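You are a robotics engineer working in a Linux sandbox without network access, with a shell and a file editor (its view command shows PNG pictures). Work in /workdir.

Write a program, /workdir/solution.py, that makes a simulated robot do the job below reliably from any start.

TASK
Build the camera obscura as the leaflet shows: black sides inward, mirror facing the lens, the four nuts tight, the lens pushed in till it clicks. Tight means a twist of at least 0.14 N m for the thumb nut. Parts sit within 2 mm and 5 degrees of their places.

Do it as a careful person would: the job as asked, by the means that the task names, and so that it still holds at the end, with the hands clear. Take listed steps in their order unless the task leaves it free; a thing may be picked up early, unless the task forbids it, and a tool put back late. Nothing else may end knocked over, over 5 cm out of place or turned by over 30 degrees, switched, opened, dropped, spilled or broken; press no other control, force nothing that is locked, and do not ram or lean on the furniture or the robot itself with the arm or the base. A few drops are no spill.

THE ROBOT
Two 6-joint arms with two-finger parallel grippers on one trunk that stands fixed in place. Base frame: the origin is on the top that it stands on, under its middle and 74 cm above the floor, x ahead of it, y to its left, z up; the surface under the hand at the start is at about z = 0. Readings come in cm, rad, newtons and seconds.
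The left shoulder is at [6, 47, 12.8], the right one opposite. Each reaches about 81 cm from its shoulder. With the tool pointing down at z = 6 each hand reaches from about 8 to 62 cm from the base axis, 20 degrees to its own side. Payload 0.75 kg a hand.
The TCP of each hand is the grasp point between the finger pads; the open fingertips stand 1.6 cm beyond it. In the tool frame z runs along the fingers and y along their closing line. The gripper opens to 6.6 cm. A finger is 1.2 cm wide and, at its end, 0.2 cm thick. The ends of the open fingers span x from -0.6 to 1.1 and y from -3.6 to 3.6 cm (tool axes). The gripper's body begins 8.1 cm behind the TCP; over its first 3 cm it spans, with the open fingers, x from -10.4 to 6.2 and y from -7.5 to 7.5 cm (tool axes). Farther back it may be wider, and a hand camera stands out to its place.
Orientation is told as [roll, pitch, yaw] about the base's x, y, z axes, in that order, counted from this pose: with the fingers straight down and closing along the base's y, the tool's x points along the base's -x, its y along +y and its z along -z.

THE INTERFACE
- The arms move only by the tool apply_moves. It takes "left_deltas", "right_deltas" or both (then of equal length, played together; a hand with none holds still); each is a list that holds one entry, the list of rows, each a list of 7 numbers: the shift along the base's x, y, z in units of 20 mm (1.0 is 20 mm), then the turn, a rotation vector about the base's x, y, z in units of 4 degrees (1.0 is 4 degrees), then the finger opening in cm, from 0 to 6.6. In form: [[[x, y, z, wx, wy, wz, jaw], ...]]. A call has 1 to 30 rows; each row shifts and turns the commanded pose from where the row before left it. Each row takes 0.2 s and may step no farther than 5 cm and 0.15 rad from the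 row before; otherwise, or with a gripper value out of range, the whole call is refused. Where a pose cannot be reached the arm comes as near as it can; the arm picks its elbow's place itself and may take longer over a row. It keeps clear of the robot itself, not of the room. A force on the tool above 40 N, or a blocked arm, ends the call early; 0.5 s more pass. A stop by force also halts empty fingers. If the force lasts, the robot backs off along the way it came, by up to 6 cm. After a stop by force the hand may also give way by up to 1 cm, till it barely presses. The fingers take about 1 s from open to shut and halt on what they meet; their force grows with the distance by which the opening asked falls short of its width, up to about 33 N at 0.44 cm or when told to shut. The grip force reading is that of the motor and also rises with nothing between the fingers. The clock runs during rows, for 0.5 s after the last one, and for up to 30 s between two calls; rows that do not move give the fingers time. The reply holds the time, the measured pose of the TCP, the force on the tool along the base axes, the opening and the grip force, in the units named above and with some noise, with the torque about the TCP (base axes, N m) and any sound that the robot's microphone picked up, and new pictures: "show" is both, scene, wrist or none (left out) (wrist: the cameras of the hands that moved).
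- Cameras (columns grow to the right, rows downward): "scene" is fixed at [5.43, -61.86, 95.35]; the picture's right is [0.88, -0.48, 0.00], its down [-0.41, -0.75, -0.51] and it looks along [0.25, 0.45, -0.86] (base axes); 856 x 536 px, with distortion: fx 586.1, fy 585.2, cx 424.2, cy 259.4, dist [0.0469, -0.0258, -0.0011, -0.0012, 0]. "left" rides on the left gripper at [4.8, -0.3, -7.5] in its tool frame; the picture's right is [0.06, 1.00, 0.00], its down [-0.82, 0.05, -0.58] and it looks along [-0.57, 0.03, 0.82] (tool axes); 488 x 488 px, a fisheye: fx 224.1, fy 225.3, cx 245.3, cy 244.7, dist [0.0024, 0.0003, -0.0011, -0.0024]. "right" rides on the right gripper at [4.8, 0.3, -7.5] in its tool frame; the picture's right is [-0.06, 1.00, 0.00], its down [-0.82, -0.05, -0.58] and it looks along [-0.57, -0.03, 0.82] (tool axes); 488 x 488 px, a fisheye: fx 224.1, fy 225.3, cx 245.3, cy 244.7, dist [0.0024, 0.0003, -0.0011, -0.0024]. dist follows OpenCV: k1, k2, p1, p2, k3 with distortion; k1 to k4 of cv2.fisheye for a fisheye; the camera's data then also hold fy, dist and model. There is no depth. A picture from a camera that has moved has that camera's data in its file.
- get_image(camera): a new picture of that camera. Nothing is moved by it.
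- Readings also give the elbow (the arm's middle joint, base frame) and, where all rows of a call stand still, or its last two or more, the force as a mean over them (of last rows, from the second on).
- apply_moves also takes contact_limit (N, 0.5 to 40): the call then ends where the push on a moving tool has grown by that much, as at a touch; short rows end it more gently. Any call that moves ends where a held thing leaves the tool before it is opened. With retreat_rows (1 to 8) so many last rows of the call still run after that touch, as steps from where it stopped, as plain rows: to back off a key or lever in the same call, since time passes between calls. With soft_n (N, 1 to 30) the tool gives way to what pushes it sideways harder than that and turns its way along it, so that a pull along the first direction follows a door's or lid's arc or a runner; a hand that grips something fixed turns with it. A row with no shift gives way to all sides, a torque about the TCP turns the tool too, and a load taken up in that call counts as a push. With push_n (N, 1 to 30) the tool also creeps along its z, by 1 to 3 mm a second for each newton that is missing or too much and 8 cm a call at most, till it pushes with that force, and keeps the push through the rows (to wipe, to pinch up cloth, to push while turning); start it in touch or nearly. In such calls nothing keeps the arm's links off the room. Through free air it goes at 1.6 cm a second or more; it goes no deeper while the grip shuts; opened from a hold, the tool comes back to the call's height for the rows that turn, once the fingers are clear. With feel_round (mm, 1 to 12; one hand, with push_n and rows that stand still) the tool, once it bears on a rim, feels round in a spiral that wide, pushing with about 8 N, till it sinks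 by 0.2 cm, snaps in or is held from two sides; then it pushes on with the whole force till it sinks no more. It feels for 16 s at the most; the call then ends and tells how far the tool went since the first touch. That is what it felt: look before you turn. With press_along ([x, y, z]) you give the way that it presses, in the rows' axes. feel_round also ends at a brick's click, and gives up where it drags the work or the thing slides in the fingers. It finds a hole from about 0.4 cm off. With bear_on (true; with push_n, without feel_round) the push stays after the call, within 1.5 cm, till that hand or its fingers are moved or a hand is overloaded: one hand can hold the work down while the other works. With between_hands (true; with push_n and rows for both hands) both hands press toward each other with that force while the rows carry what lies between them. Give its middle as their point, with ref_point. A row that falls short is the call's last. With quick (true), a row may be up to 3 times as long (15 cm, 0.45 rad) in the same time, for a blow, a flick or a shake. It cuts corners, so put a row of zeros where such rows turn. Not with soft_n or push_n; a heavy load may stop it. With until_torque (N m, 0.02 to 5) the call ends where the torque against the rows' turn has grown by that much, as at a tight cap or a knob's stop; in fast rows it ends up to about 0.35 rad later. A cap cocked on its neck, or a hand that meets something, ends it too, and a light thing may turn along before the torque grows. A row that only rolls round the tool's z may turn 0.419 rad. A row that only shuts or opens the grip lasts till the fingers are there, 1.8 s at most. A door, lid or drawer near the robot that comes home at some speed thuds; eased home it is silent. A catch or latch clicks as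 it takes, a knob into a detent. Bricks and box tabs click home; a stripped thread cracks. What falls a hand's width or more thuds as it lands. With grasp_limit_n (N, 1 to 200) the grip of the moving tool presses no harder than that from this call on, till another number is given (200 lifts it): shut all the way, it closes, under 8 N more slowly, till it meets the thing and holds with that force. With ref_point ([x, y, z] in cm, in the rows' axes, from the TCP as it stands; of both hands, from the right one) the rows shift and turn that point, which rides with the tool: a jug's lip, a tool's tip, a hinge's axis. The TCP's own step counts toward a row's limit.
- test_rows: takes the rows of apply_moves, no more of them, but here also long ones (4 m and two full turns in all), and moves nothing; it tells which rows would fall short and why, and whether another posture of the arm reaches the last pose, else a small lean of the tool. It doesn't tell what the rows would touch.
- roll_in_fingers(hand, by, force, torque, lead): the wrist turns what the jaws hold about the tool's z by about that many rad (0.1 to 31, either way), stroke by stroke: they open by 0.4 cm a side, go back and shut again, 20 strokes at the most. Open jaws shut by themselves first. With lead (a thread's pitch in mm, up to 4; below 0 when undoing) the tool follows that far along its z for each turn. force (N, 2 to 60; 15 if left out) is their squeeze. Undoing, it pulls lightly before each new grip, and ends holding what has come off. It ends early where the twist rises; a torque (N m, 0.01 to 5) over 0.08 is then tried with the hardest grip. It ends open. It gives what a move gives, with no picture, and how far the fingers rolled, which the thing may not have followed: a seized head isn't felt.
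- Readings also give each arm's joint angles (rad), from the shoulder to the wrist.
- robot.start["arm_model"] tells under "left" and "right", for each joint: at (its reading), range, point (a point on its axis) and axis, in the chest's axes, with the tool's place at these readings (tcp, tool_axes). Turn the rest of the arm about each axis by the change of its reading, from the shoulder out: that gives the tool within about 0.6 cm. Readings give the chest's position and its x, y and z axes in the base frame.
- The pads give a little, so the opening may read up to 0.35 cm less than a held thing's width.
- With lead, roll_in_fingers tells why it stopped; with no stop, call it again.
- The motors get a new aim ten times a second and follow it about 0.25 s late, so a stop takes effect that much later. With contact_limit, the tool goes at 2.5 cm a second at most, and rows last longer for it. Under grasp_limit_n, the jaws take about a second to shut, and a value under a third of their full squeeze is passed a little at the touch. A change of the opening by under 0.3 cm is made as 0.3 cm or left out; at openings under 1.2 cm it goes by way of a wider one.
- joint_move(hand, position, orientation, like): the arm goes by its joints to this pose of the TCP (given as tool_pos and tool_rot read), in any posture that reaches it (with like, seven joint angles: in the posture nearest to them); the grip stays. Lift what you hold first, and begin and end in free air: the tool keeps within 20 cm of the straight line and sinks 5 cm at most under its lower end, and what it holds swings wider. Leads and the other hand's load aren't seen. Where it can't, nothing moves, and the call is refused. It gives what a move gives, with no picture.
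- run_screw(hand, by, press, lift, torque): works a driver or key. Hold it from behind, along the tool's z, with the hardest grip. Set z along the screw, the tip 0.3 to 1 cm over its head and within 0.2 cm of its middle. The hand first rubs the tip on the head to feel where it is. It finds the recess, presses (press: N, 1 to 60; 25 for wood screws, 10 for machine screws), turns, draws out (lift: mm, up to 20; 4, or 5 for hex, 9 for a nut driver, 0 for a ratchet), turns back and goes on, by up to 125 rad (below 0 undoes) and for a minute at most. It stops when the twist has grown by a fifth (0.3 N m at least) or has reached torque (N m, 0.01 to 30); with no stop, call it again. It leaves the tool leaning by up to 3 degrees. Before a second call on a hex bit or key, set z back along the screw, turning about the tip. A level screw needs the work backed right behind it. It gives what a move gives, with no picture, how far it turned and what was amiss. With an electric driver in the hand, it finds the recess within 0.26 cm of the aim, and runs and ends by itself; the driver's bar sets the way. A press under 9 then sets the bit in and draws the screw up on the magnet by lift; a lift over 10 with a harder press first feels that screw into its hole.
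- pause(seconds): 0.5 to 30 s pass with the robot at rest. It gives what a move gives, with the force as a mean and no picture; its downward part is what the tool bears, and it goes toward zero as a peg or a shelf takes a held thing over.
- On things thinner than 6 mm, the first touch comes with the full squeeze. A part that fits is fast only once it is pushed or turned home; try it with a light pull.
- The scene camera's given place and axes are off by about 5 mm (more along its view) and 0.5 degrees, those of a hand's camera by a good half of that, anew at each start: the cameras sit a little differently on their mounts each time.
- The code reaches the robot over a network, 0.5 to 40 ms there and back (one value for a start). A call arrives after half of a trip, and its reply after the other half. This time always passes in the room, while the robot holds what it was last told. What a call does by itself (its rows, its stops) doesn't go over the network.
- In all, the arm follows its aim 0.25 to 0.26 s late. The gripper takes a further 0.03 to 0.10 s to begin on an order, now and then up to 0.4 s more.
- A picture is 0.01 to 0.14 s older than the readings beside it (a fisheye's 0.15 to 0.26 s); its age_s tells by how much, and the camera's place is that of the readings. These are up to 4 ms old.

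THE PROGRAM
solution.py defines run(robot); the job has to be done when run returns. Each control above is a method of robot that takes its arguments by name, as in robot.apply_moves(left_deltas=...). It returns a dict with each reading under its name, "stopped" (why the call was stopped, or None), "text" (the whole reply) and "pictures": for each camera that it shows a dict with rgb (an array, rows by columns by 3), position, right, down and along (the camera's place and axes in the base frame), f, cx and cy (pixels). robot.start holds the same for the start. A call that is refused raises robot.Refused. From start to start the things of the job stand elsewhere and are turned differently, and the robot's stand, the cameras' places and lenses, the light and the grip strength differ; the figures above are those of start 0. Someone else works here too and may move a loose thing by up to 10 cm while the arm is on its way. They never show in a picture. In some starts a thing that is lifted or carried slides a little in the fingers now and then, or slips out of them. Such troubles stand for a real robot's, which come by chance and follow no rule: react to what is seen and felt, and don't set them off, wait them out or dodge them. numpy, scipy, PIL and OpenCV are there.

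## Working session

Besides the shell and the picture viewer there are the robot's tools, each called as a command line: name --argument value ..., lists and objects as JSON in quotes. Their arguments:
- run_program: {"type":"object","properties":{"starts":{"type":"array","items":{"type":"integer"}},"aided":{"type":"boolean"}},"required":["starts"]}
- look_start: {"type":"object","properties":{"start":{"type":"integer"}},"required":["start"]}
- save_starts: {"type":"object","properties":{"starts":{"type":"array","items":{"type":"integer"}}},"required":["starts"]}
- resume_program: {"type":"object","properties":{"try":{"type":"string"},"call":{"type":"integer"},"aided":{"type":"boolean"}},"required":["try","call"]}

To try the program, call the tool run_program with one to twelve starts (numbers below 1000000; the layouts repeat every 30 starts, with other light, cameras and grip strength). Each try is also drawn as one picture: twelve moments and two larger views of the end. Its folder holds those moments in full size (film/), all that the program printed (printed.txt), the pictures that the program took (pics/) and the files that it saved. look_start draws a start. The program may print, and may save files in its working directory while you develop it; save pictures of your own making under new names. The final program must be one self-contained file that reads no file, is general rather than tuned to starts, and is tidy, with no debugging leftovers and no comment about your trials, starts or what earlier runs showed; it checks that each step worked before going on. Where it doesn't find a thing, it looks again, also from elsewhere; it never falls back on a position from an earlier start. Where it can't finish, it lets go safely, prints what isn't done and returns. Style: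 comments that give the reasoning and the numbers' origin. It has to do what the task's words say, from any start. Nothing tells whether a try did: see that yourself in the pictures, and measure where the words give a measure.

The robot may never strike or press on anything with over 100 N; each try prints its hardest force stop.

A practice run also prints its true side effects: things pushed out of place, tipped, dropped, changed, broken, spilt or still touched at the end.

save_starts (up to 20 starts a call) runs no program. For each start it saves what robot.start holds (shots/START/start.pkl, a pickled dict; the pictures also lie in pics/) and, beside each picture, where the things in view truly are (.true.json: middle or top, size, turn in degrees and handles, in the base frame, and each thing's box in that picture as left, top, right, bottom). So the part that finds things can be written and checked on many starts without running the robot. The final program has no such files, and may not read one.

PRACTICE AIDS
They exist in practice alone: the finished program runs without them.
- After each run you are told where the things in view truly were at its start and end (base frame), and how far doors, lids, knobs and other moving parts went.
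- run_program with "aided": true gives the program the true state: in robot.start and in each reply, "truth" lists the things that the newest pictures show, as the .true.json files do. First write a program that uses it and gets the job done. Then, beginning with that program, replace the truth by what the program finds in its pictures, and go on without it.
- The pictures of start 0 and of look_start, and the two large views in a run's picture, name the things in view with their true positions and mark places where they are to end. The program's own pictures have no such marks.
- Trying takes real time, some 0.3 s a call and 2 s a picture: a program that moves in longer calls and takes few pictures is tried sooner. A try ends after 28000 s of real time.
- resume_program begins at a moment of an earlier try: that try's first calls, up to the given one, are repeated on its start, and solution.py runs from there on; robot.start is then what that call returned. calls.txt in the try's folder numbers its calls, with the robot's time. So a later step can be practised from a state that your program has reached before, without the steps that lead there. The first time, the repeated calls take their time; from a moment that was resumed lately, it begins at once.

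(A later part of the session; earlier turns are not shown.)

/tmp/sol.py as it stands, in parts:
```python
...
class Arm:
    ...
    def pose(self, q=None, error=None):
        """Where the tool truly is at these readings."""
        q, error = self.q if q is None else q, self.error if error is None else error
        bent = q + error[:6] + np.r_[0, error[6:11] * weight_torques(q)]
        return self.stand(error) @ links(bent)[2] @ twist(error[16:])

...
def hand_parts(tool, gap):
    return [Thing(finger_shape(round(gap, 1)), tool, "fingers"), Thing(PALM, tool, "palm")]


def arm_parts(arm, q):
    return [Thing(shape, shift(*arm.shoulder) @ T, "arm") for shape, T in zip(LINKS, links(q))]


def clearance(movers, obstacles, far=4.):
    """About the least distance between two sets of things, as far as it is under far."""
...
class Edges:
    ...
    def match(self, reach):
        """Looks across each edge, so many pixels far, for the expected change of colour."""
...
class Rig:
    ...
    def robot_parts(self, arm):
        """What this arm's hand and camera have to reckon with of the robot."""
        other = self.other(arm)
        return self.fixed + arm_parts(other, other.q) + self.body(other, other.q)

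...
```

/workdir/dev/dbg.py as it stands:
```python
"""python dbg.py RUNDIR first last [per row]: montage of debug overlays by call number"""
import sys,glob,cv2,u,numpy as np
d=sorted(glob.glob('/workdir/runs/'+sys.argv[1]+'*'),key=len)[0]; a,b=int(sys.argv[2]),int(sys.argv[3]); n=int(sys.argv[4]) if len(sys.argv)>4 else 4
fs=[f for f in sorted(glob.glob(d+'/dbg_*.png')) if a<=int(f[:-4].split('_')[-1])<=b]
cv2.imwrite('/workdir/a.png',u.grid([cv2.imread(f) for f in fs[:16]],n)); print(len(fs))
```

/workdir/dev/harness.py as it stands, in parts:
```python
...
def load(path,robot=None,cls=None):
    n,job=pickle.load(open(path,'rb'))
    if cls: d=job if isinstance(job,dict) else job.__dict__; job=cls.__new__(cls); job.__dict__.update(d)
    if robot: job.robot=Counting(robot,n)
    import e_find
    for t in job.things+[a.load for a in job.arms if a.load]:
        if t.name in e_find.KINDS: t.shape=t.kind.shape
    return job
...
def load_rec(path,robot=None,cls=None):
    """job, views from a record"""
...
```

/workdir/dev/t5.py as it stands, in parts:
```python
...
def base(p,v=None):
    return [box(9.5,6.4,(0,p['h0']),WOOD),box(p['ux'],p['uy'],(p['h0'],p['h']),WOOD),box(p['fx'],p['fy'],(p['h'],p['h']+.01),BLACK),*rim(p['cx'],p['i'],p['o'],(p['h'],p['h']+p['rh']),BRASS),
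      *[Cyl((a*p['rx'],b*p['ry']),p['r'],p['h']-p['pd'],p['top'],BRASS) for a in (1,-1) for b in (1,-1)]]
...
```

```bash
cd /workdir; sed -n 622,668p runs/065_start119/log.txt | cut -c1-170; sed -n 754,790p runs/065_start119/log.txt | cut -c1-150; grep -n "ROLLING_PALM" src/*.py; grep -h " build 0\| found 0" runs/06[35]_start*/log.txt | awk '{print $2, int($3*10)/10}' | sort | uniq -c; for r in runs/06[35]_start*/; do echo $r $(grep -h " build 0\| found 0" $r/log.txt | awk '$3<0.35{printf "%s:%s ", $1,$3}' | cut -c1-150); done
```

```text
   roll 2.85 q5 2.826 h 0.45 off [ 0.83 -2.93] T [-0.07, 0.01, 0.01] gap 1.94 grip 33.2 z (11.2, -70.0, 0) clock 1563.6 
   roll -2.85 q5 -2.843 h -0.00 off [ 1.14 -2.56] T [-0.23, 0.06, -0.01] gap 3.16 grip 0.0 z (11.2, -70.0, 0) clock 1571.4 
   779 nut 0.15 0.79 mm [ 1.3 -7.1  0.1] deg [-0.  0.  0.]
   779 nut 0.79 mm [ 0.8 -6.2  0.1] deg [-0.  0. -0.]
   nut in tool [ 0.02 -0.09  1.54] tips 0.36
   roll 2.85 q5 2.831 h -0.01 off [0.57 0.59] T [-0.2, 0.07, 0.03] gap 2.04 grip 5.1 z (11.1, -8.0, 0) clock 1578.7 
   roll -2.85 q5 -2.829 h -0.13 off [4.96 1.97] T [-0.07, 0.06, -0.1] gap 3.23 grip 0.6 z (11.1, -10.0, 0) clock 1583.1 
   786 nut 0.26 0.81 mm [  2.6 -11.4   0.1] deg [-0.  0. -0.]
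   786 nut 0.81 mm [ 0.5 -8.4  0.1] deg [-0.  0. -0.]
   nut in tool [-0.14 -0.02  1.55] tips 0.31
   roll 2.85 q5 2.828 h 0.12 off [-0.2   6.38] T [-0.12, 0.12, 0.02] gap 1.87 grip 7.6 z (11.1, 24.0, 0) clock 1590.7 
   roll -2.85 q5 -2.838 h -0.04 off [2.24 2.14] T [0.14, -0.14, -0.03] gap 3.16 grip 0.0 z (11.1, 24.0, 0) clock 1595.3 
   793 nut 0.82 mm [-1.3  0.1  0.1] deg [-0.  0. -0.]
   nut in tool [-0.13  0.    1.65] tips 0.35
   roll 2.85 q5 2.817 h -0.01 off [0.43 1.48] T [-0.15, 0.06, 0.04] gap 2.01 grip 4.3 z (11.0, 73.0, 0) clock 1602.5 
   roll -2.85 q5 -2.828 h -0.23 off [5.46 3.27] T [-0.09, -0.02, -0.11] gap 3.23 grip 0.4 z (11.0, 70.0, 0) clock 1607.0 
   800 nut 0.23 0.83 mm [  1.2 -11.4   0.1] deg [-0.  0.  0.]
   800 nut 0.83 mm [-0.8 -7.2  0.1] deg [-0.  0. -0.]
   nut in tool [-0.23  0.05  1.85] tips 0.48
   roll -2.85 q5 -2.838 h 0.29 off [1.22 3.  ] T [0.11, 0.0, -0.06] gap 3.20 grip 0.1 z (11.0, 75.0, 0) clock 1614.5 
   808 nut 0.22 0.86 mm [ -3.8 -11.2   0.1] deg [-0.  0. -0.]
   808 nut 0.86 mm [-4.2 -8.2  0.1] deg [-0.  0. -0.]
   nut in tool [-0.17 -0.09  1.78] tips 0.41
   roll 2.85 q5 2.817 h 0.13 off [0.77 3.46] T [-0.21, 0.12, -0.01] gap 2.01 grip 7.4 z (10.9, 111.0, 0) clock 1623.8 
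   roll -2.85 q5 -2.830 h -0.18 off [7.23 4.26] T [-0.17, -0.04, -0.13] gap 3.20 grip 0.0 z (10.9, 109.0, 0) clock 1628.3 
   817 nut 0.82 mm [-0.8 -6.   0.1] deg [-0.  0.  0.]
   nut in tool [-0.04 -0.03  1.62] tips 0.19
   roll -2.85 q5 -2.846 h 0.05 off [ 1.57 -0.39] T [0.04, -0.02, -0.01] gap 3.20 grip 0.0 z (10.9, 107.0, 0) clock 1634.0 
   823 nut 0.22 0.85 mm [-4.  -4.7  0.1] deg [-0.  0. -0.]
   823 nut 0.85 mm [-4.6 -6.6  0.1] deg [-0.  0. -0.]
   nut in tool [-0.07 -0.05  1.65] tips 0.22
   roll 2.85 q5 2.833 h -0.03 off [0.79 6.09] T [0.24, -0.07, 0.0] gap 1.77 grip 5.5 z (10.9, 151.0, 0) clock 1643.7 stopped in row 15 (right hand): the held thing left t
   roll -2.85 q5 -2.810 h -0.29 off [7.39 6.61] T [-0.13, 0.01, -0.08] gap 3.16 grip 0.1 z (10.9, -120.0, 0) clock 1648.2 
   832 nut 0.86 mm [ 1.  -5.9  0. ] deg [-0.  0. -0.]
   nut in tool [-0.07 -0.11  1.88] tips 0.38
   roll -2.85 q5 -2.837 h 0.24 off [1.13 0.71] T [0.22, -0.06, -0.03] gap 3.20 grip 0.0 z (10.9, -121.0, 0) clock 1654.4 
   839 nut 0.27 0.84 mm [ -4.2 -10.5   0.1] deg [-0.  0.  0.]
   839 nut 0.84 mm [-5.5 -6.1  0.1] deg [-0.  0.  0.]
   nut in tool [-0.01  0.07  1.73] tips 0.24
   roll 2.85 q5 2.836 h -0.03 off [0.33 2.52] T [-0.14, 0.17, 0.03] gap 1.87 grip 10.1 z (10.8, -98.0, 0) clock 1669.8 
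   roll -2.85 q5 -2.826 h -0.30 off [5.87 2.44] T [-0.1, 0.0, -0.17] gap 3.16 grip 0.1 z (10.8, -77.0, 0) clock 1674.2 
   848 nut 0.23 0.80 mm [ -4.6 -11.4   0. ] deg [-0.  0. -0.]
   848 nut 0.80 mm [ -4.  -11.5   0. ] deg [-0.  0. -0.]
   nut in tool [-0.1   0.05  2.08] tips 0.52
   roll -2.85 q5 -2.846 h 0.31 off [0.32 1.99] T [-0.18, 0.01, -0.01] gap 3.20 grip 0.0 z (10.8, -82.0, 0) clock 1682.3 
   856 nut 0.25 0.18 mm [-0.1 -0.   0. ] deg [-0.  0. -0.]
   856 nut 0.25 mm [-5.  -2.9  0. ] deg [-0.  0. -0.]
nut l 1 True  0.30 tug 0.01 s5 T 19 19 20 19 h -0.08 #1002
   1007 build 0.13 0.11 mm [0.4 1.  0.4] deg [-0.  -0.   0.4]
   1007 build 0.12 0.10 0.10 0.08 0.11 0.09 0.09 0.12 0.08 0.10 0.09 0.08 0.13 0.09 0.11 0.09 0.07 0.11 0.08 0.09 0.08 0.08 0.14 0.10 0.25 mm [32.  11
   1007 build 0.14 mm [0.2 0.6 0.5] deg [-0.  -0.   0.1]
   1007 found 0.14 mm [ 2.  -0.6  1.1] deg [-0.  -0.   1.3]
[step6] call 1007 t=1908 cpu=281
  take screen right cost 1.5 lean 0 
   1009 screen 0.65 mm [-0.6  0.3  0.8] deg [-0.  0. -0.]
   bare 0.18 of 848
   1011 screen 0.68 mm [-0.2  0.1  0.3] deg [-0.   0.   0.1]
   bare 0.28 of 1181
   1015 screen 0.71 mm [-0.2  0.3  0. ] deg [-0. -0.  0.]
   bare 0.53 of 1888
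   1015 at grasp off mm [-0.1 -0.  -0.6] deg [ 0.   0.3 -0. ] Fz -2.3 gap 6.6
   1016 shut off mm [-0.2  0.4 -0.5] deg [ 0.   0.3 -0. ] Fz 1.6 gap 5.68
   1021 build 0.12 0.14 mm [ 0.5 -0.1  0.5] deg [ 0.   0.  -0.1]
   1021 build 0.04 0.04 0.05 0.05 0.08 0.05 0.03 0.04 0.04 0.04 0.04 0.05 0.06 0.07 0.07 0.05 0.04 0.06 0.04 0.04 0.16 0.07 0.16 0.08 0.19 mm [26.8  7
   1021 build 0.11 mm [0.8 0.3 0.3] deg [0.  0.  0.2]
   1021 build 0.11 mm [3.2 0.4 1.6] deg [ 0.   0.  -1.2]
   1021 load 0.15 mm [ 0.3  0.2 -0.7] deg [ 0.7 -1.3  0. ]
   1023 build 0.10 0.13 mm [0.5 0.1 0.1] deg [0.  0.  0.1]
   1023 build 0.06 0.06 0.06 0.04 0.06 0.05 0.06 0.05 0.05 0.06 0.05 0.06 0.05 0.07 0.09 0.05 0.05 0.06 0.05 0.05 0.18 0.06 0.07 0.05 0.17 mm [-2.3  3
   1023 build 0.11 mm [ 0.3 -0.   0.4] deg [0.  0.  0.1]
   1023 build 0.11 mm [1.5 0.  0.4] deg [0.  0.  0.2]
   1023 load 0.00 mm [0. 0. 0.] deg [0. 0. 0.]
   1024    hover h 0.81 [ 0.1 -0.7  0.  -0.1 -0.   0.2]  Fz 2.8 gap 5.68
   1025   gate 0.5 feel h 0.28 off mm [-0.1 -0.1  0. ] deg [-0.1  0.2  0.1] Fz 6.2 gap 5.68
   1026   gate 0.5 feel h 0.25 off mm [-2.2  0.3  0. ] deg [ 0.1  0.6 -0.1] Fz 15.9 gap 5.68
   1027    hover h 0.78 [ 1.1 -0.9  0.  -0.1 -0.1 -0. ]  Fz -2.5 gap 5.68
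   1028    hover h 0.88 [-0.1  0.3  0.  -0.1  0.  -0. ]  Fz 0.5 gap 5.68
   1029   gate 0.5 feel h 0.25 off mm [-0.4  0.   0. ] deg [ 0.2  0.2 -0.2] Fz 3.0 gap 5.68
   1030   gate 0.5 feel h 0.18 off mm [ 0.4 -0.5  0. ] deg [ 0.1  0.2 -0.5] Fz 8.5 gap 5.68
   1031    hover h 0.68 [ 0.4 -0.2  0.  -0.1 -0.  -0.1]  Fz 1.7 gap 5.68
   1032   gate 0.5 feel h 0.17 off mm [-0.6  1.4  0. ] deg [0.3 0.5 0.1] Fz 7.8 gap 5.68
   1033   gate 0.5 feel h 0.16 off mm [0.8 1.5 0. ] deg [ 0.4  0.5 -0.2] Fz 8.1 gap 5.68
scre r 1 False  0.28 0.25 0.25 0.18 0.17 0.16 h 0.16 #1033
   1035 build 0.14 0.13 mm [-0.4  0.6  0.6] deg [-0.   0.   0.9]
src/c_shapes.py:201:ROLLING_PALM = Shape(Rod((0, 0), 10.8, -14.5, -8.1, ANY), box(5, 5, (-24, -12), ANY))
src/h_plan.py:185:        palm.shape = ROLLING_PALM if goal.seat and part.name == "nut" else PALM
     26 build 0
     50 build 0.1
     20 build 0.2
     31 build 0.3
    250 build 0.4
    653 build 0.5
    703 build 0.6
    485 build 0.7
     14 build 0.8
      4 found 0
      4 found 0.1
      1 found 0.3
      3 found 0.4
     21 found 0.5
     22 found 0.6
     13 found 0.7
      1 found 0.8
runs/063_start60/
runs/063_start62/
runs/063_start65/
runs/063_start66/ 705:0.13 705:0.20 708:0.22 1240:0.33
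runs/063_start67/
runs/063_start71/
runs/063_start73/ 607:0.29
runs/063_start76/
runs/063_start77/ 747:0.17 747:0.17 750:0.16 750:0.20
runs/063_start82/
runs/063_start83/
runs/063_start87/
runs/065_start100/
runs/065_start102/ 613:0.07 613:0.08 613:0.11 613:0.11 624:0.07 624:0.06 624:0.07 624:0.07 634:0.08 634:0.08 634:0.08 634:0.08 644:0.05 644:0.04 644:0.06 644:0.06 670:0.
runs/065_start104/
runs/065_start109/
runs/065_start114/
runs/065_start115/
runs/065_start116/ 618:0.28 628:0.19 883:0.22
runs/065_start119/ 858:0.10 858:0.09 1007:0.13 1007:0.12 1007:0.14 1007:0.14 1021:0.12 1021:0.04 1021:0.11 1021:0.11 1023:0.10 1023:0.06 1023:0.11 1023:0.11 1035:0.14 10
runs/065_start91/
runs/065_start93/ 1142:0.30 1142:0.27 1142:0.31 1142:0.31 1146:0.22
runs/065_start94/ 382:0.33 382:0.20 382:0.32 382:0.32 386:0.34
runs/065_start98/
```

```bash
cd /workdir; cat src/f_rig.py; grep -n "^WINDOW\|^KNOB\|RODS =\|WINDOW,.*=\|^NUT" src/c_shapes.py; grep -n "def fingers" -A14 src/c_shapes.py
```

```text
from e_find import *

# ---------------------------------------------------------------- moving


class Trouble(Exception):
    """A step did not work."""


class Stuck(Exception):
    """The job cannot go on."""


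class Lost(Trouble):
    """A part is not where it was thought to be."""

    def __init__(self, part):
        super().__init__("the " + part.name + " is lost")
        self.part = part


FINE = np.array([.6, 1.5, .8, 1.5, 1.5, 2]) * 1e-3  # a joint this near its goal is left alone (about 0.4 mm each)
HOME = np.array([0, -.35, 1.75, 0, 1.74, 0])  # the hand 28 cm ahead of its shoulder, pointing down from 28 cm
STRAIGHT = np.arctan2(ELBOW_OUT, UPPER_ARM)  # the elbow's reading when the arm is stretched


def strain(q):
    """How awkward a posture is: 0 when easy, infinite when too near a joint's end or full stretch."""
    if q is None or (q < LOW + .07).any() or (q > HIGH - .07).any() or q[2] < STRAIGHT + 20 * DEG or q[4] < .3:
        return np.inf
    return (max(0, STRAIGHT + 50 * DEG - q[2]) / (15 * DEG)) ** 2 + (max(0, abs(q[3]) - .9) / .5) ** 2


def within_reach(arm, T):
    q = arm.angles(T)
    if q is None:
        raise Trouble("a pose is out of reach")
    return q


def raised(q, height):
    """The posture with the wrist that much higher, drawn in as far as reach demands."""
    T = links(q)[2]
    wrist = T[:3, 3] - HAND * T[:3, 2]
    top = wrist[2] + height
    radius = min(norm(wrist[:2]), np.sqrt(max(max(norm(wrist), 57) ** 2 - top ** 2, 100)))
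    higher = joint_angles(shift(*(unit(wrist[:2]) * radius - wrist[:2]), height) @ T)
    if higher is None:
        return q
    higher[5] = q[5] + wrap(higher[5] - q[5])
    return np.clip(higher, LOW + .07, HIGH - .07)


def detour(start, goal, free):
    """Grows random trees of free moves from both ends, upward and toward the drawn-in posture, till they meet."""
    trees, dice = ([[start]], [[goal]]), np.random.default_rng(0)
    for side in (0, 1) * 150:
        chain = trees[side][dice.integers(len(trees[side]))]
        via = raised(chain[-1], dice.uniform(0, 8))
        via = via + dice.uniform(0, 1) ** 2 * (HOME - via) * [.3, 1, 1, 1, 1, 0] + dice.normal(0, [.1, .04, .06, .06, .06, .3])
        if (via > LOW + .07).all() and (via < HIGH - .07).all() and strain(via) < np.inf and free([chain[-1], via]):
            trees[side].append(chain + [via])
            other = min(trees[1 - side], key=lambda other: norm((other[-1] - via) * [3, 3, 2, 1, 1, .5]))
            if free([via, other[-1]]):
                way = (chain + [via] + other[::-1])[::1 - 2 * side]
                for k in range(len(way) - 2, 0, -1):
                    if free([way[k - 1], way[k + 1]]):
                        del way[k]
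                return way
    return None


class Rig:
    """The robot with its two arms, and the things that it has to keep clear of."""

    def __init__(self, robot):
        self.robot, self.reply, self.things, self.clicks = robot, robot.start, [], 0
        self.floor = ROD_TOP  # till all things are found, the hands stay above the tallest
        self.left, self.right = self.arms = [Arm(name, robot.start) for name in ("left", "right")]
        self.fixed = [Thing(MAST, EYE, "mast"), Thing(POLE, EYE, "mast"), *[Thing(ARM_FOOT, shift(*arm.shoulder[:2]), "foot") for arm in self.arms]]

    def other(self, arm):
        return self.right if arm is self.left else self.left

    def call(self, control, **arguments):
        self.reply = getattr(self.robot, control)(**arguments)
        self.clicks += any(sound in self.reply["text"] for sound in ("click", "snap"))
        if "heard" in self.reply["text"]: self.say(*[line for line in self.reply["text"].split("\n") if "heard" in line])  # dev
        for arm in self.arms:
            arm.note(self.reply)
        return self.reply

    def send(self, aims, still=0, show="none", **options):
        """Takes each arm's motors through its list of aims. False if the call was stopped."""
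        rows = {arm: arm.rows(path) for arm, path in aims.items()}
        count = max(map(len, rows.values())) + still
        rows = {arm: (some + [[0] * 6 + [arm.jaw]] * count)[:count] for arm, some in rows.items()}
        for first in range(0, count, 30):
            deltas = {arm.name + "_deltas": [some[first:first + 30]] for arm, some in rows.items()}
            reply = self.call("apply_moves", show=show if first + 30 >= count else "none", **deltas, **options)
            if reply["stopped"] or "out of reach" in reply["text"]:
                print("   stop:", reply["stopped"], [line[:150] for line in reply["text"].split("\n") if "reach" in line])  # dev
                for arm in aims:
                    arm.aim = arm.q + droop(arm.q)
                if "left the tool" in reply["text"]:  # the fingers need time to show whether they are empty
                    self.call("pause", seconds=1.5)
                    self.check_grips()
                return False
        for arm, path in aims.items():
            arm.aim = path[-1] if len(path) else arm.aim
        self.check_grips()
        return True

    def check_grips(self):
        for arm in self.arms:
            if arm.load and arm.gap < .4 * arm.width:
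                part, arm.load = arm.load, None
                part.T = arm.pose() @ arm.hold
                raise Lost(part)

    def follow(self, paths, free=True, **options):
        """Moves along joint paths, each aim leading its joint by what friction holds back.

        The aim drifts a little with every row. In free air it is therefore reckoned anew from where the joints stop,
        and a joint that falls short after turning back shows that its dead zone is wider than thought.
        """
        before, aims, ways = {arm: arm.q for arm in paths}, {}, {}
        for arm, path in paths.items():
            ways[arm] = np.clip(np.diff([arm.q, *path], axis=0) * len(path) / FINE / 1.5, -1, 1)
            ways[arm] *= np.abs(ways[arm]) > .66
            aims[arm] = path + ways[arm] * arm.stick(path[-1])
        done = self.send(aims, **options)
        for arm, path in paths.items():
            way, short = ways[arm][-1], path[-1] - arm.q
            sliding = (np.abs(arm.q - before[arm]) > FINE) & (np.abs(way) == 1) & done & free
            if len(path) < 4:
                arm.play = np.maximum(arm.play + .12 * sliding * (way == -arm.heading) * np.clip(short * way, -.008, .008), .001)
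            arm.heading = np.where(sliding, way, arm.heading * (way == 0))
            if done and free:
                lead = arm.stick(arm.q)
                arm.aim = np.where(sliding, arm.aim - short * (1 if len(path) > 1 else .6), np.clip(arm.aim, arm.q - lead, arm.q + lead))
        return done

    def line(self, arm, T, step=1.5):
        """Joint angles along the straight way to a pose."""
        start = arm.pose()
        way = offset(start, T)
        count = int(max(norm(way[:3]) / step, norm(way[3:]) / .1)) + 1
        path = [arm.angles(moved(start, way * (k + 1) / count)) for k in range(count)]
        if any(q is None or (q < LOW).any() or (q > HIGH).any() or abs(q[5] - arm.q[5]) > 2 for q in path):
            raise Trouble("a straight move is out of reach")

    def glide(self, arm, T, step=1.5, **options):
        return self.follow({arm: self.line(arm, T, step)}, **options)

    def approach(self, arm, T, point, spare=.006, **options):
        """A short move to pose T. If the shoulder, by far the stickiest joint, would turn by less than spare, it
        rests, and the other joints bring this point of the tool to its place."""
        path = self.line(arm, T)
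        if len(path) == 1 and abs(path[0, 1] - arm.q[1]) < spare:
            joints, weight, here = [0, 2, 3, 4, 5], np.repeat([1, 6], 3), arm.pose() @ shift(*point)
            levers = np.array([offset(here, arm.pose(arm.q + step) @ shift(*point)) for step in 1e-5 * np.eye(6)[joints]]) / 1e-5
            change = np.linalg.lstsq((levers * weight).T, offset(here, T @ shift(*point)) * weight, rcond=.02)[0]
            path = np.array([arm.q + np.insert(change, 1, 0)])
        return self.follow({arm: path}, **options)

    def settle(self, arm, T, within=.1, point=(0, 0, 0), rounds=8):
        """Corrects in free air till that point of the tool is so near its place; in height twice as much is let pass."""
        for _ in range(rounds):
            miss = (at(arm.pose(), point) - at(T, point)) * [1, 1, .5]
            if norm(miss) < within and norm(offset(arm.pose(), T)[3:]) < .4 * DEG + within / 20:
                return True
            self.approach(arm, T, point)
        return False

    def levers(self, arm, hold, ways, joints=(0, 3, 4, 5), weight=(1, 1, .3, 3, 3, 10)):
        """The turns of these joints, by default waist and wrist, that shift and turn the frame that the tool holds in these ways."""
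        steps, here = np.eye(6)[list(joints)], inv(arm.pose() @ hold)
        levers = np.array([untwist(here @ arm.pose(arm.q + step) @ hold) for step in 1e-5 * steps]) / 1e-5
        return np.multiply(ways, weight) @ np.linalg.pinv(levers * weight) @ steps

    def stroke(self, arm, hold, ways, path=None, **options):
        """Takes the frame that the tool holds through small shifts and turns, a row each.
        Shoulder and elbow are too sticky for that; they may follow a path of their own."""
        aims = (arm.q if path is None else path) + self.levers(arm, hold, ways, **options)
        return self.send({arm: aims + np.sign(np.diff([arm.q, *aims], axis=0).round(5)) * arm.stick(arm.q)}, 1)

    def grip(self, arm, opening, still=1, **options):
        arm.jaw = opening
        return self.send({arm: []}, still, **options)

    def body(self, arm, q, gap=None):
        """The hand and what it holds."""
        tool = arm.pose(q)
        held = [Thing(arm.load.shape, tool @ arm.hold, arm.load.name)] if arm.load else []
        return hand_parts(tool, arm.gap if gap is None else gap) + held

    def robot_parts(self, arm):
        """What this arm's hand and camera have to reckon with of the robot."""
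        other = self.other(arm)
        return self.fixed + arm_parts(other, other.q) + self.body(other, other.q)

    def room(self, arm, q, far=4.):
        """How far the hand, its load and the forearm are from everything in this posture."""
        body, (upper, fore) = self.body(arm, q), arm_parts(arm, q)
        obstacles = self.things + self.robot_parts(arm)
        far = clearance(body, obstacles + [upper], min(far, min(map(lowest, body)) - self.floor))
        return clearance([fore], obstacles, far)

    def sweep(self, arm, postures, pace=1.):
        """Joint angles, row by row, straight through these postures: 3.5 cm or 0.12 rad a row at most."""
        path = []
        for a, b in zip(postures, postures[1:]):
            poses = [links(q)[2] for q in np.linspace(a, b, 7)]
            ways = np.array([offset(*pair) for pair in zip(poses, poses[1:])]) * 6 / pace
            path += list(np.linspace(a, b, int(max(norm(ways[:, :3]).max() / 3.5, norm(ways[:, 3:]).max() / .12)) + 2)[1:])

    def route(self, arm, goal):
        """A way to this posture that keeps 2.5 cm from things. From an end with less room it has to gain 1.5 mm a cm,
        or, where the end lies in a lane between things, at least not lose any."""
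        start = arm.q
        ends = [(links(q)[2][:3, 3], self.room(arm, q, 2.5)) for q in (start, goal)]

        def clear(q):
            need = min(2.5, *[room - .15 + gain * norm(links(q)[2][:3, 3] - place) for place, room in ends])
            return self.room(arm, q, need) >= need

        def free(way):
            path = self.sweep(arm, way)
            return all(clear(q) for q in path[::2]) and all(clear(q) for q in path[1::2])

        ways = [[start, goal], *[[start, raised(start, h), raised(goal, h), goal] for h in (4, 8, 13, 19)]]
        for gain in (.15, .03):
            if way := next(filter(free, ways), None) or detour(start, goal, free):
                return self.sweep(arm, way, .8 if arm.load else 1)
        raise Trouble("no clear way for the " + arm.name + " arm")

    def travel(self, arm, goal, **options):
        for _ in range(3):  # on a long way the aim may drift out of reach
            if self.follow({arm: self.route(arm, goal)}, **options):
                return
            if self.reply["stopped"]:
                break
        raise Trouble("the " + arm.name + " arm was stopped on its way")

    def park(self, arm):
        if np.abs(arm.q - HOME)[:5].max() > .2:
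            self.travel(arm, np.r_[HOME[:5], arm.q[5]])

    def view(self, arm):
        """The view in the last reply."""
        robot = [part for part in self.robot_parts(arm) if part.name not in KINDS]
        return View(arm, self.reply["pictures"][arm.name], robot + arm_parts(arm, arm.q)[:1])

    def snap(self, arm):
        self.send({arm: []}, 1, "wrist")
        return self.view(arm)

    def vantage(self, arm, point, distance, yaw):
        """An easy, clear posture with that point in the open part of the picture, the hand turned about so."""
        outward, choices = unit(np.r_[point[:2] - arm.shoulder[:2], 0]), []
        for lean, extra in itertools.product((0, 12, 24, 36, 48), (0, .3, -.3)):
            axes = turn(np.cross(outward, [0, 0, 1]) * lean * DEG) @ (about(2, yaw + extra) @ DOWN)[:3, :3]
            eye = point - distance * axes @ unit(np.array([-.08, 0, 1]))
            q = arm.angles(frame(eye - axes @ arm.mount[:3, 3], axes))
            choices.append((strain(q) + (lean / 25) ** 2 + abs(extra), q))
        for cost, q in sorted(choices, key=lambda choice: choice[0]):
            if cost < np.inf and self.room(arm, q) >= 3:
                return q
        return None

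    def look_at(self, arm, point, distance, roll=0.):
        """A list with a view of that point, or an empty one if the arm cannot get there."""
        q = self.vantage(arm, point, distance, np.arctan2(*(point - arm.shoulder)[1::-1]) - roll)
        try:
            return [] if q is None else [self.look_from(arm, q)]
        except Trouble:
            return []

    def look_from(self, arm, q):
        # A picture is up to 0.26 s old, so the hand rests for two rows first.
        self.travel(arm, q, still=2, show="wrist")
        return self.view(arm)
164:RODS = [(7.2, 4.3), (7.2, -4.3), (-7.2, -4.3), (-7.2, 4.3)]
165:FLOOR, POCKET, ROD_TOP, PANEL_HEIGHT, BORE, WINDOW, KNOB = 1.8, 1.4, 11., 7.6, 3.8, 2., -3.65
179:NUT = Shape(Rod((0, 0), 1.045, 0, 1.2, BRASS), Rod((0, 0), .23, 1.1, 1.205, HOLE))
208:def fingers(gap):
209-    """The two tapered blades, and the thicker roots behind them."""
210-    blades, roots = [], []
211-    for side in (1, -1):
212-        def section(x, y):
213-            return corners(x, side * (gap / 2 + np.array(y)))
214-        blades.append(Prism(section((-2.36, 1.94), (.585, 2.73)), -4.3, TIP, BLACK, top=section((-.23, .76), (0, .18))))
215-        roots.append(Prism(section((-2.5, 3.45), (.2, 2.9)), -8.2, -4.3, ANY, top=section((-2.5, 3.3), (.2, 2.8))))
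216-    return blades, roots
217-
218-
219-@functools.cache
220-def finger_shape(gap):
221-    return Shape(*sum(fingers(gap), []))
222-
```

```bash
cd /workdir/dev; cat > t61.py <<'E'
from t41 import *
import re
for d in sorted(glob.glob('/workdir/runs/06[35]_start*/')):
    if not os.path.exists(d+'step6.pkl'): continue
    job=load(d+'step6.pkl',None,J)
    nuts=[(inv(job.base.T)@p.T)[:2,3].round() for p in job.built if p.name=='nut']
    rows=[];cur=dict(tz=[],sh=[])
    for l in open(d+'log.txt'):
        m=re.match(r'   roll -2.85.* T \[(.*?)\] gap 3',l)
        if m: cur['tz'].append(abs(float(m[1].split(',')[2])))
        m=re.match(r' +\d+ nut 0\.\d\d mm \[(.*?)\]',l)
        if m and cur['tz']: cur['sh'].append(np.hypot(*[float(x) for x in m[1].split()[:2]]))
        if re.match(r'nut . \d+ True',l): rows.append(cur); cur=dict(tz=[],sh=[])
    print(d[-10:-1],' | '.join('%+d,%+d n%d tz%.2f sh%.0f'%(*n,len(r['tz']),max(r['tz']),sum(r['sh'])) for n,r in zip(nuts,rows)))
E
OPENBLAS_NUM_THREADS=1 python t61.py
```

```text
3_start62 +7,+4 n6 tz0.05 sh11 | -7,-4 n6 tz0.05 sh11 | +7,-4 n6 tz0.02 sh16 | -7,+4 n7 tz0.06 sh12
3_start65 +7,-4 n6 tz0.20 sh39 | +7,+4 n6 tz0.05 sh12 | -7,+4 n7 tz0.04 sh13 | -7,-4 n7 tz0.06 sh9
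3_start66 +7,+4 n6 tz0.02 sh10 | -7,-4 n6 tz0.10 sh7 | -7,+4 n7 tz0.18 sh46 | +7,-4 n6 tz0.13 sh14
3_start71 +7,+4 n6 tz0.04 sh12 | +7,-4 n7 tz0.05 sh12 | -7,-4 n6 tz0.03 sh13 | -7,+4 n6 tz0.04 sh8
3_start73 -7,-4 n6 tz0.02 sh14 | +7,+4 n6 tz0.05 sh23 | -7,+4 n6 tz0.07 sh15 | +7,-4 n6 tz0.05 sh22
3_start82 +7,-4 n6 tz0.06 sh10 | +7,+4 n6 tz0.05 sh9 | -7,-4 n6 tz0.06 sh7 | -7,+4 n6 tz0.04 sh15
3_start83 +7,+4 n6 tz0.15 sh15 | +7,-4 n6 tz0.07 sh13 | -7,+4 n7 tz0.07 sh13 | -7,-4 n7 tz0.04 sh17
_start100 +7,-4 n6 tz0.06 sh14 | -7,+4 n6 tz0.04 sh14 | -7,-4 n6 tz0.03 sh15 | +7,+4 n6 tz0.06 sh11
_start104 -7,+4 n6 tz0.03 sh5 | -7,-4 n6 tz0.03 sh19 | +7,-4 n6 tz0.10 sh10 | +7,+4 n6 tz0.05 sh11
_start109 +7,-4 n6 tz0.05 sh6 | +7,+4 n6 tz0.06 sh9 | -7,-4 n6 tz0.03 sh9 | -7,+4 n6 tz0.04 sh7
_start114 +7,-4 n6 tz0.07 sh8 | -7,+4 n6 tz0.04 sh26 | +7,+4 n6 tz0.04 sh11 | -7,-4 n7 tz0.05 sh12
_start115 -7,+4 n6 tz0.07 sh14 | +7,-4 n6 tz0.06 sh8 | +7,+4 n6 tz0.04 sh9 | -7,-4 n6 tz0.06 sh7
_start116 -7,+4 n6 tz0.05 sh8 | -7,-4 n6 tz0.15 sh27 | +7,-4 n6 tz0.08 sh17 | +7,+4 n8 tz0.16 sh52
_start119 +7,+4 n7 tz0.26 sh19 | -7,+4 n6 tz0.04 sh10 | -7,-4 n11 tz0.17 sh82 | +7,-4 n8 tz1.09 sh49
5_start91 +7,-4 n6 tz0.05 sh10 | -7,+4 n7 tz0.09 sh31 | -7,-4 n6 tz0.07 sh8 | +7,+4 n8 tz0.06 sh29
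5_start93 -7,-4 n6 tz0.03 sh18 | +7,-4 n6 tz0.03 sh13 | +7,+4 n6 tz0.24 sh19 | -7,+4 n7 tz0.05 sh24
5_start94 -7,-4 n6 tz0.04 sh6 | +7,-4 n6 tz0.15 sh26 | -7,+4 n6 tz0.09 sh18 | +7,+4 n6 tz0.04 sh16
```

```bash
cd /workdir; python dev/dbg.py 065_start119 779 858 6; grep -n "" runs/065_start119/calls.txt | sed -n '799,812p' | cut -c1-220; python - <<'E'
import cv2
a=cv2.imread('/workdir/a.png'); print(a.shape)
E
```

```text
24
799:799 1603.5 s apply_moves
800:800 1607.0 s apply_moves
801:801 1607.9 s apply_moves
802:802 1608.6 s apply_moves
803:803 1609.3 s apply_moves
804:804 1610.0 s apply_moves
805:805 1610.8 s apply_moves
806:806 1612.9 s apply_moves
807:807 1613.8 s apply_moves
808:808 1614.5 s apply_moves
809:809 1615.3 s apply_moves
810:810 1616.0 s apply_moves
811:811 1616.8 s apply_moves
812:812 1617.6 s apply_moves
(1170, 2340, 3)
```

View /workdir/a.png

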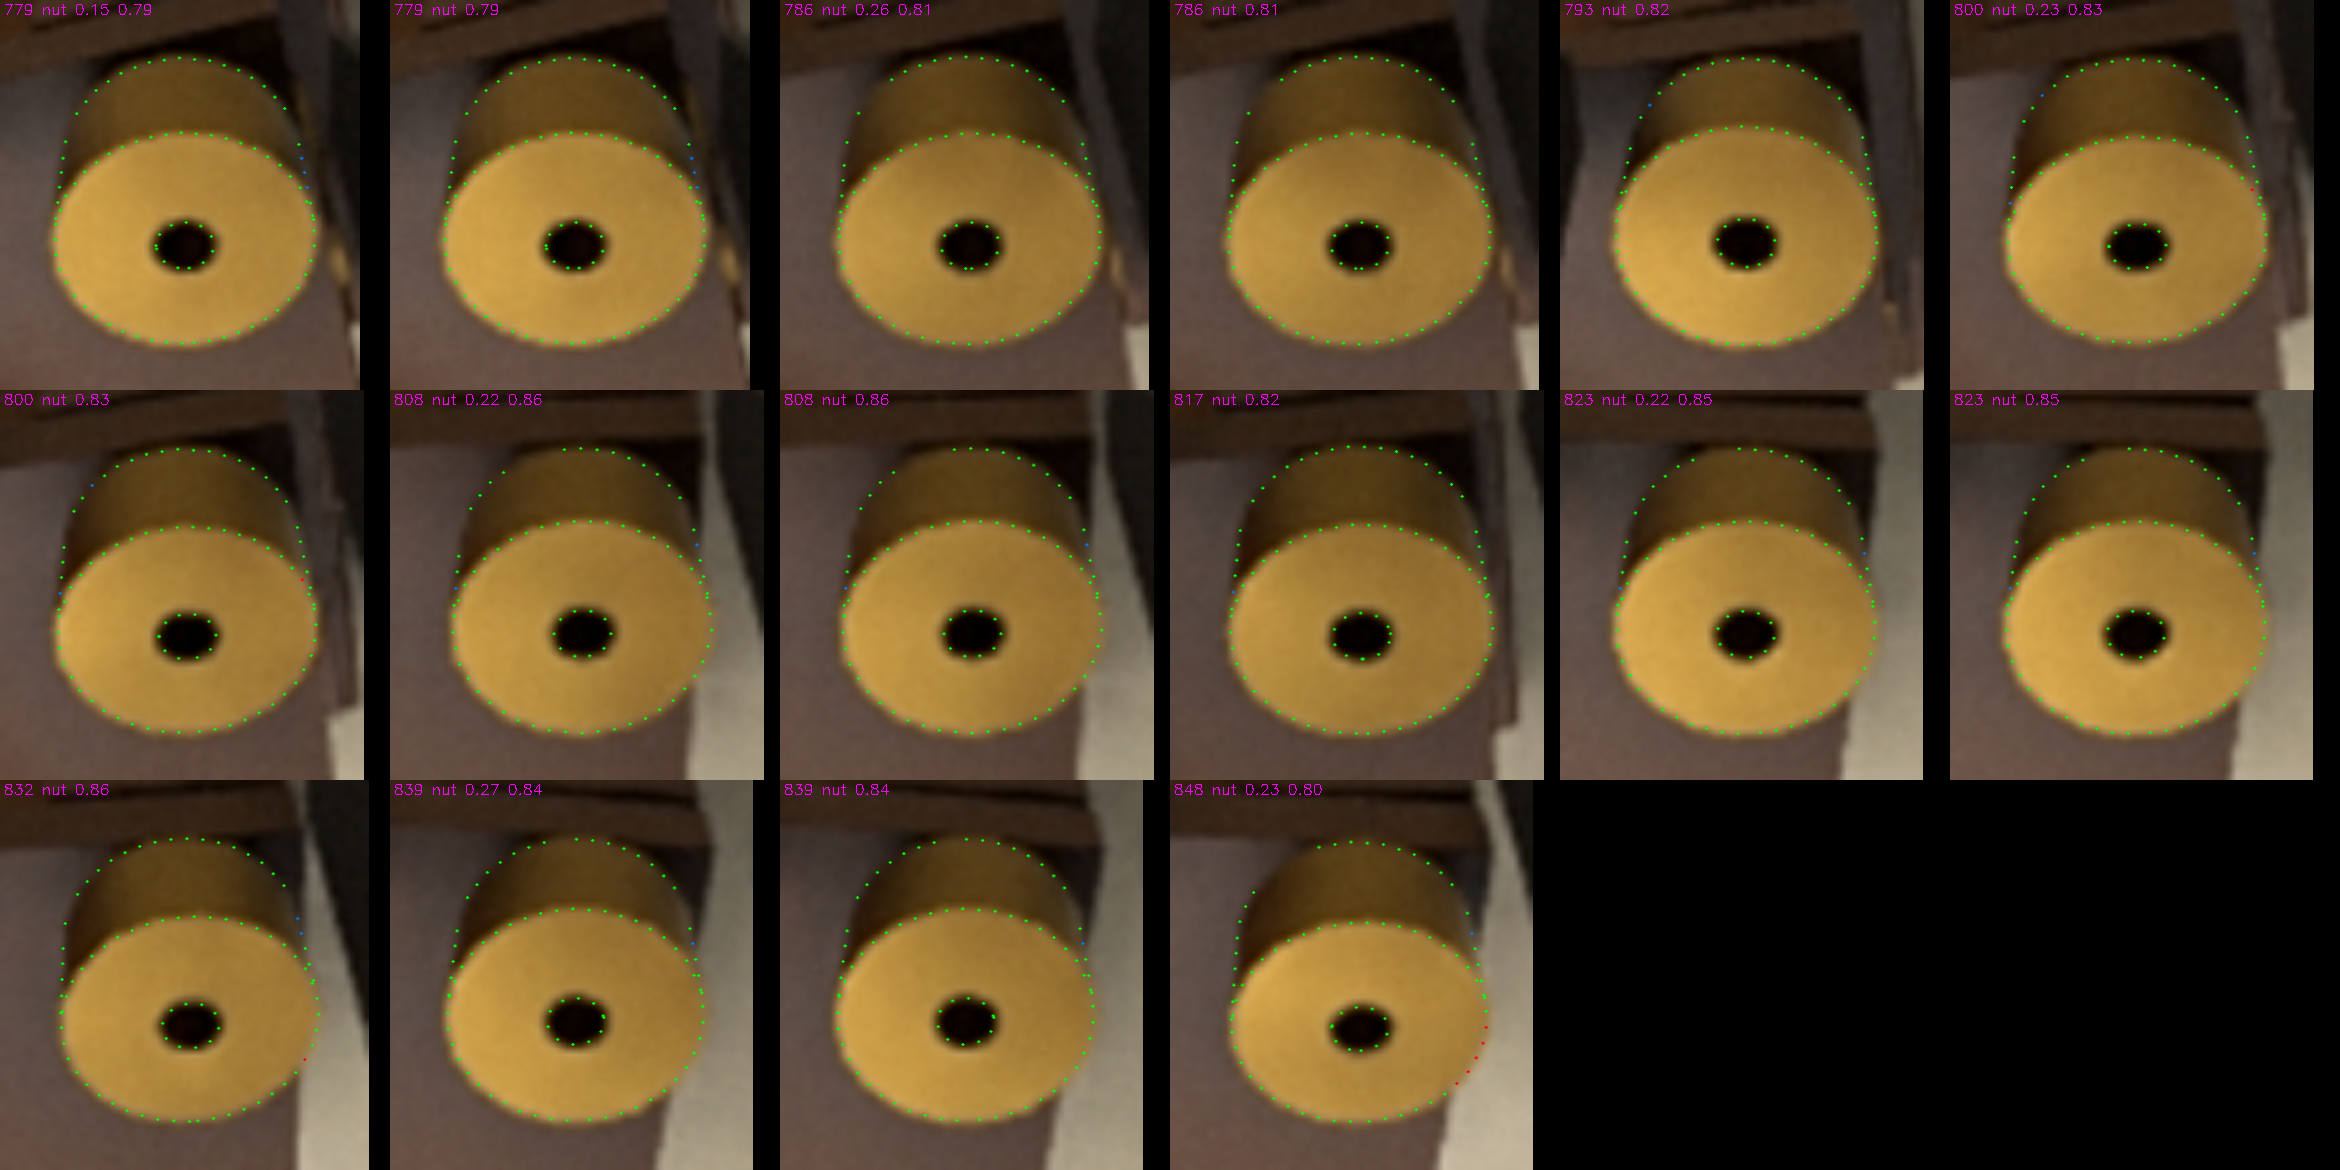

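```bash
cd /workdir; python - <<'E'
import cv2,glob,numpy as np
fs=sorted(glob.glob('runs/065_start119/pics/*_right.png'))
import re
print(len(fs),[f[-14:] for f in fs[-40:]])
E
grep -n "def record" -A12 dev/harness.py; ls runs/065_start119/rec_8*; grep -n "def load_rec" -A12 dev/harness.py
```

```text
202 ['/672_right.png', '/681_right.png', '/705_right.png', '/706_right.png', '/708_right.png', '/710_right.png', '/715_right.png', '/718_right.png', '/728_right.png', '/735_right.png', '/742_right.png', '/748_right.png', '/757_right.png', '/766_right.png', '/774_right.png', '/795_right.png', '/796_right.png', '/798_right.png', '/803_right.png', '/813_right.png', '/815_right.png', '/817_right.png', '/822_right.png', '/825_right.png', '/835_right.png', '/843_right.png', '/850_right.png', '/857_right.png', '/865_right.png', '/874_right.png', '/880_right.png', '/889_right.png', '/896_right.png', '/906_right.png', '/914_right.png', '/916_right.png', '/923_right.png', '/942_right.png', '/970_right.png', '/973_right.png']
37:    def record(s,tag,views,**more):
38-        d=dict(s.__dict__,robot=None,views=None,judged=None,reply=dict(s.reply,pictures=None))
39-        pickle.dump((d,views,more),open(f'rec_{s.robot.n:04d}_{tag}.pkl','wb'))
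40-    def truth(s,name,near):
41-        t=s.reply.get('truth') or []
42-        t=t['things'] if isinstance(t,dict) else t
43-        c=[x for x in t if name.split()[-1] in x['name']]
44-        return min(c,key=lambda x:np.linalg.norm(np.array(x['centre'])-near)) if c else None
45-    def check(s,part,T,size,off):
46-        t=s.truth(part.name,part.middle); b=s.truth('base',s.base.middle); tz='?'
47-        if t: tz='%.1f t%s'%(t['centre'][2]-(T[2,3]+part.shape.middle[2]),t['tilt'])
48-        say(' ?%.2f'%size,(off[:3]*10).round().astype(int),(off[3:]*57.3).round().astype(int),tz)
49-    def keep(s,name): save(s,name)
87:def load_rec(path,robot=None,cls=None):
88-    """job, views from a record"""
89-    path=glob.glob('/workdir/runs/'+path)[0]
90-    d,views,more=pickle.load(open(path,'rb'))
91-    job=cls.__new__(cls); job.__dict__.update(d); job.more=more
92-    n=int(path.split('rec_')[-1].split('_')[0])
93-    if robot: job.robot=Counting(robot,n)
94-    else: job.robot=type('R',(),dict(n=n))()
95-    return job,views
96-def seat_of(job,arm):
97-    from h_plan import STEPS; from a_geo import norm,offset
98-    T=arm.pose()@arm.hold
99-    return min(((s,F) for st in STEPS for s in st if s.name==arm.load.name for F in s.frames),key=lambda p:norm(offset(job.base.T@p[1],T)*[1,1,0,3,3,3]))ls: cannot access 'runs/065_start119/rec_8*': No such file or directory
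```

```bash
cd /workdir/dev; ls ../runs/065_start119/ | grep "rec_0[89]" | tr '\n' ' '; cat > t62.py <<'E'
from t41 import *
ims=[]
for n in (786,800,808,848,939,947):
    job,views=load_rec('065_start119/rec_%04d_nut.pkl'%n,None,J); v=views[0]; arm=v.arm
    nut=arm.load
    print(n,arm.name,'nut in tool',at(inv(arm.pose()),nut.T[:3,3]).round(2),'q',arm.q.round(2),'aim-q',(arm.aim-arm.q).round(3),'tool',arm.pose()[:3,3].round(1),'lean %.1f'%(np.arccos(-arm.pose()[2,2])/DEG),'err',arm.error[16:].round(3))
    palm=hand_parts(arm.pose(),3.2)[1]; palm.shape=ROLLING_PALM
    print('   ',sorted((round(float(clearance([palm],[t],9)),1),t.name) for t in job.things+job.robot_parts(arm)+arm_parts(arm,arm.q)[:1])[:4])
    ims.append(v.rgb[...,::-1])
cv2.imwrite('/workdir/a.png',np.vstack([np.hstack(ims[:3]),np.hstack(ims[3:])]))
E
python t62.py
```

```text
rec_0800_nut.pkl rec_0808_nut.pkl rec_0817_nut.pkl rec_0823_nut.pkl rec_0832_nut.pkl rec_0839_nut.pkl rec_0848_nut.pkl rec_0856_nut.pkl rec_0858_nut.pkl rec_0865_nut.pkl rec_0911_build.pkl rec_0914_build.pkl rec_0924_nut.pkl rec_0932_nut.pkl rec_0939_nut.pkl rec_0947_nut.pkl rec_0955_nut.pkl rec_0964_nut.pkl rec_0973_nut.pkl rec_0980_nut.pkl rec_0989_nut.pkl 786 right nut in tool [-1.03  0.43  1.31] q [ 1.13  0.43  1.34 -0.03  1.34 -2.83] aim-q [ 0.   -0.01  0.01  0.01  0.   -0.02] tool [26.8 -4.6 12. ] lean 0.4 err [ 0.1   0.04 -0.03  0.   -0.01  0.  ]
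    [(7.8, 'top plate'), (8.5, 'nut'), (8.9, 'base'), (9.0, 'arm')]
800 right nut in tool [-1.16  0.31  1.35] q [ 1.13  0.41  1.37 -0.03  1.34 -2.83] aim-q [ 0.   -0.01  0.01  0.01  0.01 -0.02] tool [26.8 -5.3 11.9] lean 0.4 err [ 0.1   0.04 -0.03  0.   -0.01  0.  ]
    [(7.7, 'top plate'), (8.5, 'nut'), (8.8, 'base'), (9.0, 'arm')]
808 right nut in tool [-1.16  0.41  1.86] q [ 1.13  0.37  1.42 -0.02  1.32 -2.84] aim-q [ 0.    0.    0.   -0.    0.   -0.01] tool [26.3 -6.1 12.4] lean 0.5 err [ 0.1   0.04 -0.03  0.   -0.01  0.  ]
    [(8.2, 'top plate'), (8.9, 'nut'), (9.0, 'arm'), (9.0, 'arm')]
848 right nut in tool [-1.66  0.32  1.47] q [ 1.12  0.26  1.6  -0.04  1.25 -2.83] aim-q [ 0.   -0.01  0.01  0.01  0.01 -0.02] tool [25.3 -9.4 11.8] lean 0.7 err [ 0.1   0.04 -0.03  0.   -0.01  0.  ]
    [(7.6, 'top plate'), (8.3, 'nut'), (8.7, 'base'), (9.0, 'arm')]
939 left nut in tool [-1.13 -0.83  1.51] q [-1.37  0.43  1.33 -0.01  1.37 -2.76] aim-q [ 0.02 -0.    0.01  0.03  0.01 -0.09] tool [15.2  0.7 12.2] lean 1.9 err [ 0.11  0.02  0.1  -0.   -0.   -0.  ]
    [(5.2, 'mast'), (7.8, 'top plate'), (8.0, 'mast'), (8.5, 'nut')]
947 left nut in tool [-1.11 -0.83  1.61] q [-1.36  0.41  1.37  0.02  1.38 -2.84] aim-q [-0.    0.    0.   -0.   -0.01 -0.01] tool [15.8  1.9 12.2] lean 1.3 err [ 0.11  0.02  0.1  -0.   -0.   -0.  ]
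    [(5.3, 'mast'), (7.7, 'mast'), (7.8, 'top plate'), (8.4, 'nut')]
```

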